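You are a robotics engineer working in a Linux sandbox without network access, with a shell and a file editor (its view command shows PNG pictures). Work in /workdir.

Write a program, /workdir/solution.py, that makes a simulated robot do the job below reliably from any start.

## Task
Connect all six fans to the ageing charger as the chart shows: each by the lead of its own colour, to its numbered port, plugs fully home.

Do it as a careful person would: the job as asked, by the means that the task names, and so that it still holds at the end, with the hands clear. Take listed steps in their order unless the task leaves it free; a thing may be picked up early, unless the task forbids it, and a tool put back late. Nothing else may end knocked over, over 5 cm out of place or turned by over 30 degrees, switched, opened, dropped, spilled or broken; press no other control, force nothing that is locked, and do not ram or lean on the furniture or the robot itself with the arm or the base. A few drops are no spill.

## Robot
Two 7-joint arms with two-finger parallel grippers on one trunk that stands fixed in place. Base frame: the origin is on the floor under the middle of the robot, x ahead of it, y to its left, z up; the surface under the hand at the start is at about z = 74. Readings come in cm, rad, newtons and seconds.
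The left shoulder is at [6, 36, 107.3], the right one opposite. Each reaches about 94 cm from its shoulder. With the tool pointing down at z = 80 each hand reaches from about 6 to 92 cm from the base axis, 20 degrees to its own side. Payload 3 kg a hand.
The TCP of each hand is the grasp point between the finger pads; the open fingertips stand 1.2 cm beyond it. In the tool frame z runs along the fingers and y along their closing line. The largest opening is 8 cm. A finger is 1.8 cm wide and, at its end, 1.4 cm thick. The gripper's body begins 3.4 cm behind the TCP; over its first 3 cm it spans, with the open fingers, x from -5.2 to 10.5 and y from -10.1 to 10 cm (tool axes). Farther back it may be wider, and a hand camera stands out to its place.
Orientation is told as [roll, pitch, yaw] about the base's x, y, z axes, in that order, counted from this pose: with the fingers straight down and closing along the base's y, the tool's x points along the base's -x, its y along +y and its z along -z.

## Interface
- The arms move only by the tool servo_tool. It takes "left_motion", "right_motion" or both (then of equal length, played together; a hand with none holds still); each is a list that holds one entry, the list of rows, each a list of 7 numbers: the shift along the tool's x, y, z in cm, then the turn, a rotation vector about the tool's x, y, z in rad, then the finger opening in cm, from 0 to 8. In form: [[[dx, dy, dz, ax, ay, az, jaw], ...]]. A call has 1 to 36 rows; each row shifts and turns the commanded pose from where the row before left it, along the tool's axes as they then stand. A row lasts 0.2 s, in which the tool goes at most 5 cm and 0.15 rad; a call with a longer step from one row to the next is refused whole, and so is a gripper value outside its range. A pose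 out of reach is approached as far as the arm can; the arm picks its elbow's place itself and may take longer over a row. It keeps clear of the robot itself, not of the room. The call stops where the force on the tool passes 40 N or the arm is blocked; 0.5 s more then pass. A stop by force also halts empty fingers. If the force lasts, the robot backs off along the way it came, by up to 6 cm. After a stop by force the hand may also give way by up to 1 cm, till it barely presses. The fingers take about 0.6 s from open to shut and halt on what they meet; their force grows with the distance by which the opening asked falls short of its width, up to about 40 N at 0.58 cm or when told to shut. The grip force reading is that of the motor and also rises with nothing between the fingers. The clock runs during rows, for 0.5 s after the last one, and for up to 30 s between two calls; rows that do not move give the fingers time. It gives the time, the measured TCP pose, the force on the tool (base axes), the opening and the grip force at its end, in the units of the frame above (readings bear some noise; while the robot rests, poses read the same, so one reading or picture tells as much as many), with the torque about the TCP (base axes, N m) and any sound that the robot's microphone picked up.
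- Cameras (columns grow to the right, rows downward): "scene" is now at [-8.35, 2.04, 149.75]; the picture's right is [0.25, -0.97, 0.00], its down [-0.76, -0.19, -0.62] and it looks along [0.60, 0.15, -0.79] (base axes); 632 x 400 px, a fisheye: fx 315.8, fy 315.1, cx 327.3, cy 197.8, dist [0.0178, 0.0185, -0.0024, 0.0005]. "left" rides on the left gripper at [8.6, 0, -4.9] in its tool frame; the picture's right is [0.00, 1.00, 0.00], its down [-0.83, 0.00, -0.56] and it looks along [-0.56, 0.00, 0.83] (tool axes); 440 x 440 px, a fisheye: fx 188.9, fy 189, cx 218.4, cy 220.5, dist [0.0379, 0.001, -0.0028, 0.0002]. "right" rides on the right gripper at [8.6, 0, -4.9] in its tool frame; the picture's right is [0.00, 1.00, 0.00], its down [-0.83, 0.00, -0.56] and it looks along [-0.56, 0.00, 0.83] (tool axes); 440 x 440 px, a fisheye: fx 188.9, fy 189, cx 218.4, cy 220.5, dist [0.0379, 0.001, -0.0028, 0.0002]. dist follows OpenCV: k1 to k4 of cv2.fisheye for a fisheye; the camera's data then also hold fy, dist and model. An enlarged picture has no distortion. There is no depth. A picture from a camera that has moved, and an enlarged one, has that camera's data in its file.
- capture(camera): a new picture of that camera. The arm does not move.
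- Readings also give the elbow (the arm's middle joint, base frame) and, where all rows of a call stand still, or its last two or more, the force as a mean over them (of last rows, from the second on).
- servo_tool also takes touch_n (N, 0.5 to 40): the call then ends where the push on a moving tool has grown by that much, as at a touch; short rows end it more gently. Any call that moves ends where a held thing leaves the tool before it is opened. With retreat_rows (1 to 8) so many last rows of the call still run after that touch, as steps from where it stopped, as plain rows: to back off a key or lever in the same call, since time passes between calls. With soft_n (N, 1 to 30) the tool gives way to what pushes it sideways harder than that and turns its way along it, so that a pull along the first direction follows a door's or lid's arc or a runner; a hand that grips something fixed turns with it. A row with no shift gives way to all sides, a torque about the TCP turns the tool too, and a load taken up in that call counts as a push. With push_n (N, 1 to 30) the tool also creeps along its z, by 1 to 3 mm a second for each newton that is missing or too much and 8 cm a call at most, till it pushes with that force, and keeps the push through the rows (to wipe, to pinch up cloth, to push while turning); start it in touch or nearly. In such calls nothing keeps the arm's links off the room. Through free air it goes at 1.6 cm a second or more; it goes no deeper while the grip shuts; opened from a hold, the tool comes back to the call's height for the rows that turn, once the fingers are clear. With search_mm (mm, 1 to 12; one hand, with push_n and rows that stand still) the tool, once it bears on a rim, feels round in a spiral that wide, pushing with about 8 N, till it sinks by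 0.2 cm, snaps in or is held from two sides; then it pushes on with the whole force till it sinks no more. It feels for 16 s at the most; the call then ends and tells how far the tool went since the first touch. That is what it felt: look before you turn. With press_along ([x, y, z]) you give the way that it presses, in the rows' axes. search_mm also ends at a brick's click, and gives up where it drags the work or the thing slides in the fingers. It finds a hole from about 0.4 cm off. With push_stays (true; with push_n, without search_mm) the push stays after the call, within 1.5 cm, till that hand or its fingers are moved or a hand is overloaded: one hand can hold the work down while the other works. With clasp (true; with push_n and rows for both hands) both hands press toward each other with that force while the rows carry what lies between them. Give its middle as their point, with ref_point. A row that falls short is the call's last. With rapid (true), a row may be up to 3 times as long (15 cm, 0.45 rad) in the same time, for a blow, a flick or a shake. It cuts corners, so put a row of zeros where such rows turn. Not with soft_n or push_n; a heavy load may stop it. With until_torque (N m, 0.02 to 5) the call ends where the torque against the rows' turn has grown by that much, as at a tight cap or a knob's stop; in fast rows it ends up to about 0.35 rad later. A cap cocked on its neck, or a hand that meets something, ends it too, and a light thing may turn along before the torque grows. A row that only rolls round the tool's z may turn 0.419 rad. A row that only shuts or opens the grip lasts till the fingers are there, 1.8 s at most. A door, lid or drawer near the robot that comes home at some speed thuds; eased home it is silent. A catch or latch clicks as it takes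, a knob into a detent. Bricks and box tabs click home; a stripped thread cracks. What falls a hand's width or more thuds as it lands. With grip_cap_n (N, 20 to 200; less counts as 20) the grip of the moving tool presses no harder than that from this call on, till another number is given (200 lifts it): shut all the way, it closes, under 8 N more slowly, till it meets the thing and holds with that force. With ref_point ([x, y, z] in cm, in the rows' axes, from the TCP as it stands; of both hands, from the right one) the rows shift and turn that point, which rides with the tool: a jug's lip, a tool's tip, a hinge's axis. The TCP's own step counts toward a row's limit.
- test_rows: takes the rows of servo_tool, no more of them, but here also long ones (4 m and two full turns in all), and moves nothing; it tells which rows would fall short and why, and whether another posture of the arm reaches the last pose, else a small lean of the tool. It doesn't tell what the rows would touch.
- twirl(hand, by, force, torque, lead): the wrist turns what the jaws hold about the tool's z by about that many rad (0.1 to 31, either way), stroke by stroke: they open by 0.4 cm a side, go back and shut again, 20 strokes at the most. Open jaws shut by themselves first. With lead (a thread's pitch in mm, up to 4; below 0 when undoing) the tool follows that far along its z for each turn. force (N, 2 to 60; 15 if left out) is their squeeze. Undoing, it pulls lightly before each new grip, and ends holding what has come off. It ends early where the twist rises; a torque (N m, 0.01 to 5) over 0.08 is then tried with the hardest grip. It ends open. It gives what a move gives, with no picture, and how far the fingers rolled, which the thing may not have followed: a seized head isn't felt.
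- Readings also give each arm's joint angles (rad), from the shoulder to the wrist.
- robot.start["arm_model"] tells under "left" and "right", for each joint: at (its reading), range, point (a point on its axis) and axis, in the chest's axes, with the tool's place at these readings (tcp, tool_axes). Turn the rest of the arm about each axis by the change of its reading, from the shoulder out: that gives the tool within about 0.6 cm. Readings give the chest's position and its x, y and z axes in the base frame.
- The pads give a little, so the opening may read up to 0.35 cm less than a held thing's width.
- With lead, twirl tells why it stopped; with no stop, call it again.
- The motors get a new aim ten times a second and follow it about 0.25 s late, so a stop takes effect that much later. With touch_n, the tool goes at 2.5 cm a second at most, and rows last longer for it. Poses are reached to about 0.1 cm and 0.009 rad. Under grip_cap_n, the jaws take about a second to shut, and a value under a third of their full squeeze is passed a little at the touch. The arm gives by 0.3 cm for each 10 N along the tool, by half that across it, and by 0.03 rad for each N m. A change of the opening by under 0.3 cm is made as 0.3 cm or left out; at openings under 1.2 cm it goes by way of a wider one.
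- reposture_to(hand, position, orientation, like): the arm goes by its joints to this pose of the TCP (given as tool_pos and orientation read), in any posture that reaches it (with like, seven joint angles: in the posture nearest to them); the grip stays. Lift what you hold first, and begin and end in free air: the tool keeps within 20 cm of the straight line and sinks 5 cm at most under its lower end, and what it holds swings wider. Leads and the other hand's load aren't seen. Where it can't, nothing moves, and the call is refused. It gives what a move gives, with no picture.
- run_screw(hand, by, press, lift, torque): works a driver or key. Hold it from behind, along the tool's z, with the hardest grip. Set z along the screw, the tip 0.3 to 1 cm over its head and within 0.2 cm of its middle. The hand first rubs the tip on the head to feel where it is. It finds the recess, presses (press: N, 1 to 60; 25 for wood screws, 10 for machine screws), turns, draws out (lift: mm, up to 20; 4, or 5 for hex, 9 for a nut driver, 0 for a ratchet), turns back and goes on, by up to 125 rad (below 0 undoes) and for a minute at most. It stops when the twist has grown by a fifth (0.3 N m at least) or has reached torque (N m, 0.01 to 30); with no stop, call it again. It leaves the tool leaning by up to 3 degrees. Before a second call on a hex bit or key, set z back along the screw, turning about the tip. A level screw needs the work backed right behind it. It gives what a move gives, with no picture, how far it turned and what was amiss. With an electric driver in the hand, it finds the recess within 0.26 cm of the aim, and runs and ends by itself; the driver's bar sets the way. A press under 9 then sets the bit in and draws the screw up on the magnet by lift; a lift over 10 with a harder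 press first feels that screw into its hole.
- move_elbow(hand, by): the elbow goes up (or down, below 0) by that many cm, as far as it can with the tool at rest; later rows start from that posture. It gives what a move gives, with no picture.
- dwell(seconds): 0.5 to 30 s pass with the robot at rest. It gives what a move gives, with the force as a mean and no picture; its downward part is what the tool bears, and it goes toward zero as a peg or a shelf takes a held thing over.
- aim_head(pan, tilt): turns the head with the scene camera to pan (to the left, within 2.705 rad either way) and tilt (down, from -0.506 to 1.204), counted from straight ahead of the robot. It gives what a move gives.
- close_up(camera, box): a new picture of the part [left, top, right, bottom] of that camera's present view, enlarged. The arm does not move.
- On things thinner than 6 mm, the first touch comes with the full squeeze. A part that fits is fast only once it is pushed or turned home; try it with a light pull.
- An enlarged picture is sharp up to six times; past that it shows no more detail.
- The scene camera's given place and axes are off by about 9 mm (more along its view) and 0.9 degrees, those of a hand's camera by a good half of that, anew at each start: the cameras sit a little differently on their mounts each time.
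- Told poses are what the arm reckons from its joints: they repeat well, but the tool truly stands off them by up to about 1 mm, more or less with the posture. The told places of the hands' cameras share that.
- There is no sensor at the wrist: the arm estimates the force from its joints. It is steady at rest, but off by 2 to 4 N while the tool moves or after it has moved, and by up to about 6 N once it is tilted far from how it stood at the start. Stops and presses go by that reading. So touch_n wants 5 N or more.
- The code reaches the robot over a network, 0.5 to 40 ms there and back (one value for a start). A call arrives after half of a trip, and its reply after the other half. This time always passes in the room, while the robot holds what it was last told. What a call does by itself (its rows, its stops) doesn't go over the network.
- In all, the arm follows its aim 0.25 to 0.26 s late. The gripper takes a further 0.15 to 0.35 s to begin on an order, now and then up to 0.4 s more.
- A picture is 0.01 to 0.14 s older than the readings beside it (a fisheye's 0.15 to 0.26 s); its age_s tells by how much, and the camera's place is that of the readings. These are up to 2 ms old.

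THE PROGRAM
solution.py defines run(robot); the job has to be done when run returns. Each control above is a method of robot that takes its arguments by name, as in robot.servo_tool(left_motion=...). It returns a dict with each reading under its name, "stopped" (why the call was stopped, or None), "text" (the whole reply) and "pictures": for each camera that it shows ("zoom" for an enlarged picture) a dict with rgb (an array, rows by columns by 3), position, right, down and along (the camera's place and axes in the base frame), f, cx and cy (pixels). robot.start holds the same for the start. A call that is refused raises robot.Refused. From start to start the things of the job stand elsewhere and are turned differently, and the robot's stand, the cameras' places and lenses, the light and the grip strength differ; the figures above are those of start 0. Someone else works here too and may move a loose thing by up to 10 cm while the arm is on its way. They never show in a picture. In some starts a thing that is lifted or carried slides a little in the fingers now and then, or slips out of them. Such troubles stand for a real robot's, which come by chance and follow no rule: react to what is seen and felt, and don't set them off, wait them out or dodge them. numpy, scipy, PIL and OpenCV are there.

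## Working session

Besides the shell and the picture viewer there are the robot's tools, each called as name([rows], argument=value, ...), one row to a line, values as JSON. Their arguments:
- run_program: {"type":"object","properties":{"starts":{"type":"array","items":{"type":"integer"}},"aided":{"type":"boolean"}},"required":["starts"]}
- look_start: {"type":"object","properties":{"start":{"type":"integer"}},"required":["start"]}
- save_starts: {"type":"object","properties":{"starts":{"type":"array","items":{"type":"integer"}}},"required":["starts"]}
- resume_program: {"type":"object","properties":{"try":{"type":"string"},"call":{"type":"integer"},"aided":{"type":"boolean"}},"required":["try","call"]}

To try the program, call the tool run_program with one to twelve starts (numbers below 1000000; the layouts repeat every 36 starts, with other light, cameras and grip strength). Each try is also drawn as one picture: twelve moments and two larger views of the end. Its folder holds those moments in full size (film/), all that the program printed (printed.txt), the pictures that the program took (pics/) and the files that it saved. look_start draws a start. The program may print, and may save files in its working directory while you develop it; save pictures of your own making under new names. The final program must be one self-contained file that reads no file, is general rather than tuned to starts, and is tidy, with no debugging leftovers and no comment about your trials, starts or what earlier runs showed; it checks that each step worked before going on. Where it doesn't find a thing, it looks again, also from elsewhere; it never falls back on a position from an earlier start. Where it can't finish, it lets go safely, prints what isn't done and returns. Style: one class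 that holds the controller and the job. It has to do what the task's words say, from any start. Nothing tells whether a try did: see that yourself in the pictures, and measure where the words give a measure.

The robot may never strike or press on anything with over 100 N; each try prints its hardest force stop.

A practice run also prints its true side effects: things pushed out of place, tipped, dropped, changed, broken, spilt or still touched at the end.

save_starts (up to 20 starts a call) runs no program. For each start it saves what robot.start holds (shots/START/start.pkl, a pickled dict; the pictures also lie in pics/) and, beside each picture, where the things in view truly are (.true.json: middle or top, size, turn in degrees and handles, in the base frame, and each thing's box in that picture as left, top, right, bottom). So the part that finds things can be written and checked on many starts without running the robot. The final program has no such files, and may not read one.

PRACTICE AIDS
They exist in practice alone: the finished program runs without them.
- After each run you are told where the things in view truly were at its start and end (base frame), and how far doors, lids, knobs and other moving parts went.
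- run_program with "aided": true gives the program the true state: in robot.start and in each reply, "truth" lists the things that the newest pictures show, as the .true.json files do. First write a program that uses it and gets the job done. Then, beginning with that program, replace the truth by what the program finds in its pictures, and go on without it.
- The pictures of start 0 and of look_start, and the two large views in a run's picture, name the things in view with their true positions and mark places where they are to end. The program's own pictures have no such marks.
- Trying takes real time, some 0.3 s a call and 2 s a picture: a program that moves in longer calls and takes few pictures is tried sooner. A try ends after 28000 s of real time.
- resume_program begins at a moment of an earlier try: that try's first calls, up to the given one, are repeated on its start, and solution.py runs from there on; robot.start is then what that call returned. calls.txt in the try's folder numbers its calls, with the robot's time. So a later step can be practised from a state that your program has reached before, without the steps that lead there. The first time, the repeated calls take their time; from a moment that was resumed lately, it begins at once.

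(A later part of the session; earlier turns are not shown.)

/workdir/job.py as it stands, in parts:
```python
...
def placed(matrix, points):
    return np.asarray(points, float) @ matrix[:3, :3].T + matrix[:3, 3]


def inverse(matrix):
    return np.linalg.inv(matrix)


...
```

View /workdir/tmp/m.png

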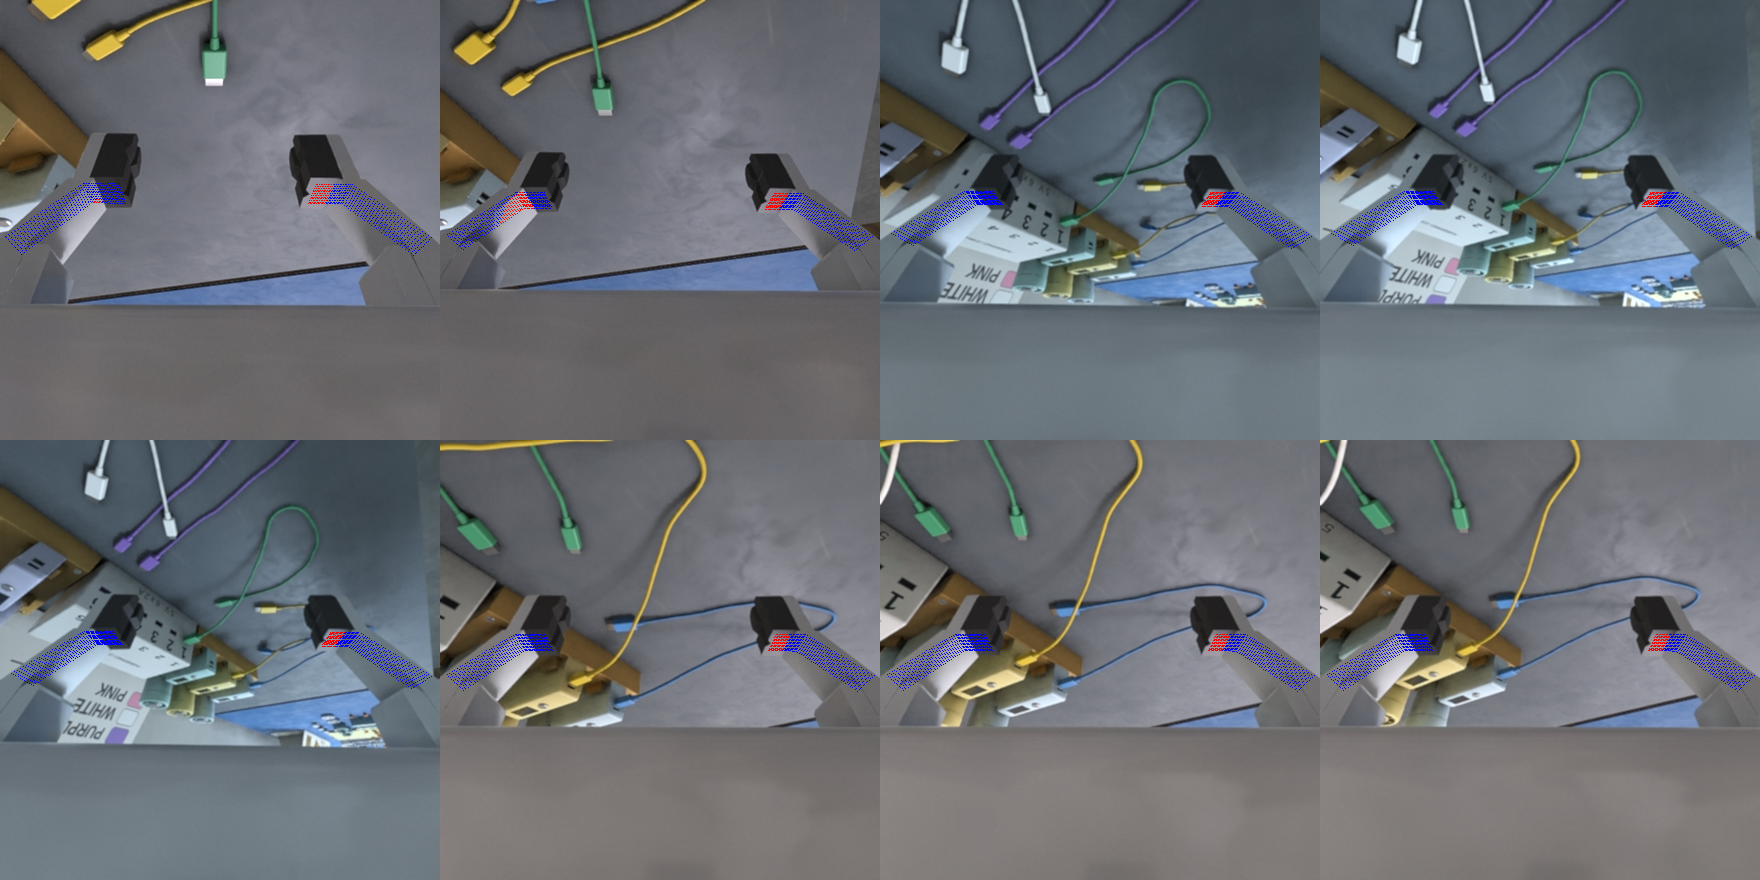

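```bash
cd /workdir; awk 'length>125 && !/self\.note\(/ {print FILENAME":"FNR": "$0}' src/*.py
```

```text
src/00_head.py:42: CHARGER_VIEWS = ((23, -0.2, 0.7), (18, 0.4, 0.65), (15, -0.2, 1.0), (18, -0.9, 0.65), (27, -0.3, 0.8), (21, 0.1, 0.55), (30, 0, 0.7))
src/10_arms.py:9:         self.shoulders = {hand: np.add(robot.start["chest position"], robot.start["arm_model"][hand]["point"][0]) for hand in HANDS}
src/10_arms.py:135:                 self.call("reposture_to", hand=hand, position=target[:3, 3].tolist(), orientation=angles(target).tolist(), like=self.posture[hand])
src/20_survey.py:57:                 glyphs.append(cv2.resize((labels[y:y + h, x:x + w] == index).astype(np.float32), (5, 8), interpolation=cv2.INTER_AREA).ravel())
src/20_survey.py:75:                 self.chart = self.read_chart(self.close_up("scene", self.box(self.bench, [CHART_X], [-24, 24], [6, 34]), view))
src/20_survey.py:130:             seen = [(self.project(dict(view, pose=view["told"] @ error), placed(bench, ports) + drift) - pixels).ravel() / 0.25
src/20_survey.py:132:             return np.concatenate([values[4:7] / 0.6, values[7:10] / 0.01, [(bench[2, 3] - TABLE_Z) / 0.03], drifts.ravel() / 0.05, *seen])
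src/20_survey.py:143:         view = self.close_up(hand, placed(self.bench, ports[:, None] + grid([0], [-margin, margin], [-margin, margin]).reshape(-1, 3)))
src/20_survey.py:169:                 faces = [self.box(self.bench @ pose(*port), [0], np.linspace(-0.9, 0.9, 10), np.linspace(-1.3, -0.7, 5)) for port in ports]
src/30_find.py:21:         spots = self.on_plane(view, grid(np.arange(4, rows, 8), np.arange(4, columns, 8))[..., ::-1], self.bench[:3, 3], self.bench[:3, 2])
src/30_find.py:121:         return [self.read_table(self.close_up(hand, self.box(self.bench, [-31, -15, 0], np.add(middle, [-15, 0, 15]) * SIDE[hand], [0])))
src/30_find.py:127:                 self.plugs.update(self.spot_plugs(views, colour, self.loose_ends(colour), np.arange(-32, 0, 0.15), np.arange(-48, 48, 0.15)))
src/30_find.py:134:         return self.read_table(self.close_up(hand, self.box(pose(*placed(levelled(plug, 0.5), [-1.5, 0, 0])), span, span, [0])))
src/30_find.py:159:             views = [self.look_at(self.active, self.plugs[key], offset, 5.3 * scale ** 0.5, scale) for offset in ((-2, 0), (-8, 7.5), (-8, -7.5))]
src/40_fit.py:30:                 if all(cv2.pointPolygonTest(pixels[other][hulls[other]], spot, True) < -3 for other in range(3) if other != part):
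src/40_fit.py:66:         slope = np.linalg.norm(ndimage.gaussian_filter1d(self.sample(view["rgb"].astype(np.float32), lines), 4, axis=1, order=1), axis=2)
src/50_grasp.py:42:             for (_, kind), plug in self.spot_plugs([view], colour, self.loose_ends(colour), middle[0] + span, middle[1] + span).items():
src/50_grasp.py:45:                     points.append(self.box(plug, np.arange(-length, length + METAL[kind], CELL), np.arange(-width, width, CELL), [height - 0.3]))
src/50_grasp.py:82:             solids += [self.box(self.home(key), [-length, 0], [-width, width], [height]), self.box(self.home(key), [-length - 0.8], [0], [0.25])]
src/50_grasp.py:92:         """All ways to take a plug: (place along it, cost, pose of the hand, width of what it holds, whether it can go in so)."""
src/50_grasp.py:97:         places = [(along, plug @ pose(x=along), width, height) for along in dict.fromkeys(holds + (-0.5, 0.2, -1.2, 0.9, REAR_HOLD))]
src/50_grasp.py:99:         for (along, place, wide, high), tip, skew, lean in itertools.product(places, (LOW_TIP, HIGH_TIP), SKEWS, (1, 0.6, 0)):
src/50_grasp.py:102:             if (tip == HIGH_TIP and along < -1.5) or (lean and on_cable) or (abs(skew) > 0.7 and not on_cable and abs(along) > 0.6):
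src/50_grasp.py:106:             target = pose(z=(0.05 if on_cable else tip) - lowest if place[2, 3] < TABLE_Z + 0.5 else max(0, tip - lowest) - 0.2 * on_cable) @ target
src/50_grasp.py:111:                 cost += 0.8 * (tip == HIGH_TIP) + (6 if direct and along < -1.5 else 2 if direct else 1.4) * abs(skew) + (0.01 + direct * abs(pitch)) * (1 - lean)
src/50_grasp.py:122:                 hit = (np.abs(x) < FINGER_WIDTH / 2 + 0.05) & (np.abs(y) < across / 2 + play + thickness) & (z > -FINGER_TIP - 0.08)
src/50_grasp.py:135:             return ((np.abs(x - ahead) < FINGER_WIDTH / 2 + 0.4) & (np.abs(y - aside) < gap / 2 + FINGER_THICKNESS + 0.25)).sum()
src/50_grasp.py:140:         entries = (over @ pose(*shift) for shift in sorted(shifts, key=lambda shift: np.linalg.norm(shift) + 0.5 * crowding(*shift, 0)))
src/50_grasp.py:163:         """Lifts a plug, drawing it back first from under any cable that hangs over its front; returns why it was stopped, or None."""
src/50_grasp.py:180:         coloured = np.max([self.hue_match(tint, 3.0, colour) for colour in COLOURS if colour != "white"], 0) * (bright > 25) > 0.5
src/50_grasp.py:189:         start = pose(*-self.bench[:3, 0] * np.clip(placed(inverse(self.bench), self.aim[hand][:3, 3])[0] + 16, 0, 8)) @ self.aim[hand]
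src/50_grasp.py:204:         """Follows a loose plug's cable over the bench's table; returns the point that it gets to, and the length up to there."""
src/50_grasp.py:206:         lead = ndimage.binary_dilation(self.top_view([view], lambda view: view["masks"][key[0]], frame, xs, ys) > 0.15, iterations=2)
src/50_grasp.py:223:         """Where the hand can lay a plug that it takes at this pose: clear of others, with the cable drawn rather than pushed."""
src/50_grasp.py:232:         clutter = np.mean([np.abs(self.top_view([view], lambda _: others, self.bench @ pose(z=z), xs, ys)) for z in (0.3, 0.8, 2.2)], 0)
src/50_grasp.py:239:         cost = np.interp(x, [-12, -7], [1, 0.5]) * sum(weight * ndimage.uniform_filter(clutter, size, mode="constant", cval=1)
src/50_grasp.py:241:         cost += sum(4 * np.exp(-(distance(placed(inverse(self.bench), self.plugs[other][:3, 3])) / 4) ** 2) for other in self.plugs if other != key)
src/50_grasp.py:244:         cost += 0.22 * distance(here) + 0.6 * np.maximum(length + 7 * tangled - distance(anchor), 0) + 0.03 * np.abs(y - self.ports[key][1, 3])
src/50_grasp.py:246:         yaws = np.clip(np.arctan2(y - anchor[1], x - anchor[0]), -np.interp(x, [-12, -7], [1.2, 0.5]), np.interp(x, [-12, -7], [1.2, 0.5]))
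src/50_grasp.py:255:             if self.can_stand(hand, rest) and any(all(self.can_stand(taker, grip) for grip in next_grips) for taker in takers):
src/60_insert.py:13:         """Looks at the plug between the fingers and at its port; returns its pose in the hand (None if it isn't that plug) and the view."""
src/60_insert.py:29:                 trust = [0.15, 0.05, 0.04, 0.01 if gap < PLUG_SIZE[kind][1] - 0.05 else 0.1, 0.025, np.interp(overlap, [0.5, 1], [0.06, 0.005])]
src/60_insert.py:30:                 plug, share = self.fit_plug([view], [like], guess, kind, np.array(trust), hidden, (overlap - PLUG_SIZE[kind][0]) / 2)
src/60_insert.py:89:         return np.abs(angles(held)).max() < 0.23 and 0.15 < self.overlap(key[1], held) < (0.65 if self.has_neighbour(key) else 2.3)
src/60_insert.py:129:         before = pose(*placed(plug, [-PLUG_SIZE[key[1]][0] / 2 - FINGER_WIDTH / 2 - 1, 0, 0]), yaw=angles(self.bench)[2]) @ pose(z=0.8)
src/60_insert.py:163:             views.append(self.close_up(hand, np.concatenate([self.box(self.home(key), [-3, 2], [-2, 2], [0]) for key in keys])))
src/70_job.py:19:         cable = port + (1 - share) ** 2 * [-3, 0] + 2 * share * (1 - share) * [-13, 0] + share ** 2 * way * 22 / np.linalg.norm(way)
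src/70_job.py:42:         return min(sorted(keys), default=None, key=lambda key: cost(key, keys) + 0.03 * (self.choose_hand(key) != self.active)
```

```bash
cd /workdir; cp -r src tmp/src_v8; awk 'length>120 && length<=125 && !/self\.note\(/ {print FILENAME":"FNR": "$0}' src/*.py; grep -c "placed(inverse(self.bench), " src/*.py; cat ed.py
```

```text
src/10_arms.py:49:             target = pose(*here[:3, 3], *angles(here) + [0, 0, np.sign(turning)]) if abs(turning) > 2 else targets.pop(0)
src/20_survey.py:46:         points = placed(self.bench @ pose(x=CHART_X), grid([0.0], np.arange(26, -26, -cell), np.arange(36, 4, -cell))[0])
src/30_find.py:16:         return (np.clip((along - 1.5 * across - 0.06) / 0.1, 0, 1) * np.clip((share - 0.2) / 0.4, 0, 1)).astype(np.float32)
src/40_fit.py:40:         pixels = self.project(view, self.box(plug, *(np.linspace(-0.45, 0.45, 7) * size for size in PLUG_SIZE[kind])))[None]
src/40_fit.py:96:         masks = [np.interp(self.loose_mask(view, key[0]), [0, 0.4, 1], [-1.5, 0.8, 1]).astype(np.float32) for view in views]
src/40_fit.py:107:             guess = likeliest([pose(*placed(levelled(guess, guess[2, 3] - TABLE_Z), [x, y, 0]), *angles(guess) + [0, 0, yaw])
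src/50_grasp.py:19:             taken = before_face & (votes.sum(0) > 1) & (votes | excused | ((labels == ITSELF) & (colour == key[0]))).all(0)
src/50_grasp.py:86:         return not (hub | rail | camera).any() and self.box(target, [-10.5, 2], [-10, 10], [3.2])[:, 2].min() > TABLE_Z + 1.2
src/50_grasp.py:107:             direct = along in holds and abs(skew) < (0.2 if along == REAR_HOLD else 0.4) and abs(pitch * (1 - lean)) < 0.16
src/50_grasp.py:115:         """The least crowded way to take a plug: (place along it, pose of the hand, opening, whether it can go in so)."""
src/50_grasp.py:150:         if self.move(hand, lifted(first, SAFE_HEIGHT), first @ pose(z=5.5), jaw=opening if entry is None else 0, settle=1):
src/50_grasp.py:212:             grown = ndimage.binary_dilation(reached, ndimage.generate_binary_structure(2, 1 + step % 2)) & lead & ~reached
src/50_grasp.py:252:             next_grips = [pose(x=0.8) @ pose(*spot[:3, 3], pitch=np.clip(angles(plug)[1], 0, 0.4), yaw=yaw) @ pose(x=-0.8)
src/60_insert.py:40:         """Pushes toward a pose in short steps, steering against the arm's give, till a plug snaps in or bears on the rim.
src/60_insert.py:55:             if stopped or hardest > (11.5 if reached < rim else limit) or reached > 0.45 or (self.snapped and depth > 0.5):
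src/60_insert.py:79:         self.set_jaw(hand, max(self.state[hand + "_grip_width"] + 0.33, width + (0.2 if self.has_neighbour(key) else 0.6)))
src/60_insert.py:130:         if not (self.move(hand, self.raised(hand, SAFE_HEIGHT), lifted(before, SAFE_HEIGHT), before @ pose(z=2.5), jaw=1.6)
src/60_insert.py:148:             plug, share = self.fit_plug(views, likes, home @ pose(x=-out), key[1], np.array([0.3, 0.1, 0.1, 0.05, 0.1, 0.1]),
src/60_insert.py:156:         """Looks at the plugs in a group of ports and notes those that need a press; returns those that it doesn't see."""
src/60_insert.py:175:         """Looks at all plugs that should be in, twice where in doubt; those that aren't will be sought below their ports."""
src/70_job.py:8:             faults = 20 * (pick > 0.8) + 15 * (not self.wrist_turns(hand, grip)) + 10 * (not self.reaches_port(hand, key))
src/70_job.py:21:         hangs = np.exp(-(np.linalg.norm(cable - grip, axis=1).min() / 3.5) ** 2) * np.interp(grip[0], [-14, -9], [2.5, 0.7])
src/00_head.py:0
src/10_arms.py:0
src/20_survey.py:0
src/30_find.py:4
src/40_fit.py:0
src/50_grasp.py:6
src/60_insert.py:0
src/70_job.py:0
def edit(path, *pairs):
    s=open(path).read()
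    for a,b in pairs:
        assert s.count(a)==1, (path, a[:70], s.count(a))
        s=s.replace(a,b)
    open(path,'w').write(s)
def between(path,a,b,new):
    s=open(path).read(); i=s.index(a); j=s.index(b,i) if b else len(s)
    open(path,'w').write(s[:i]+new+s[j:])
```

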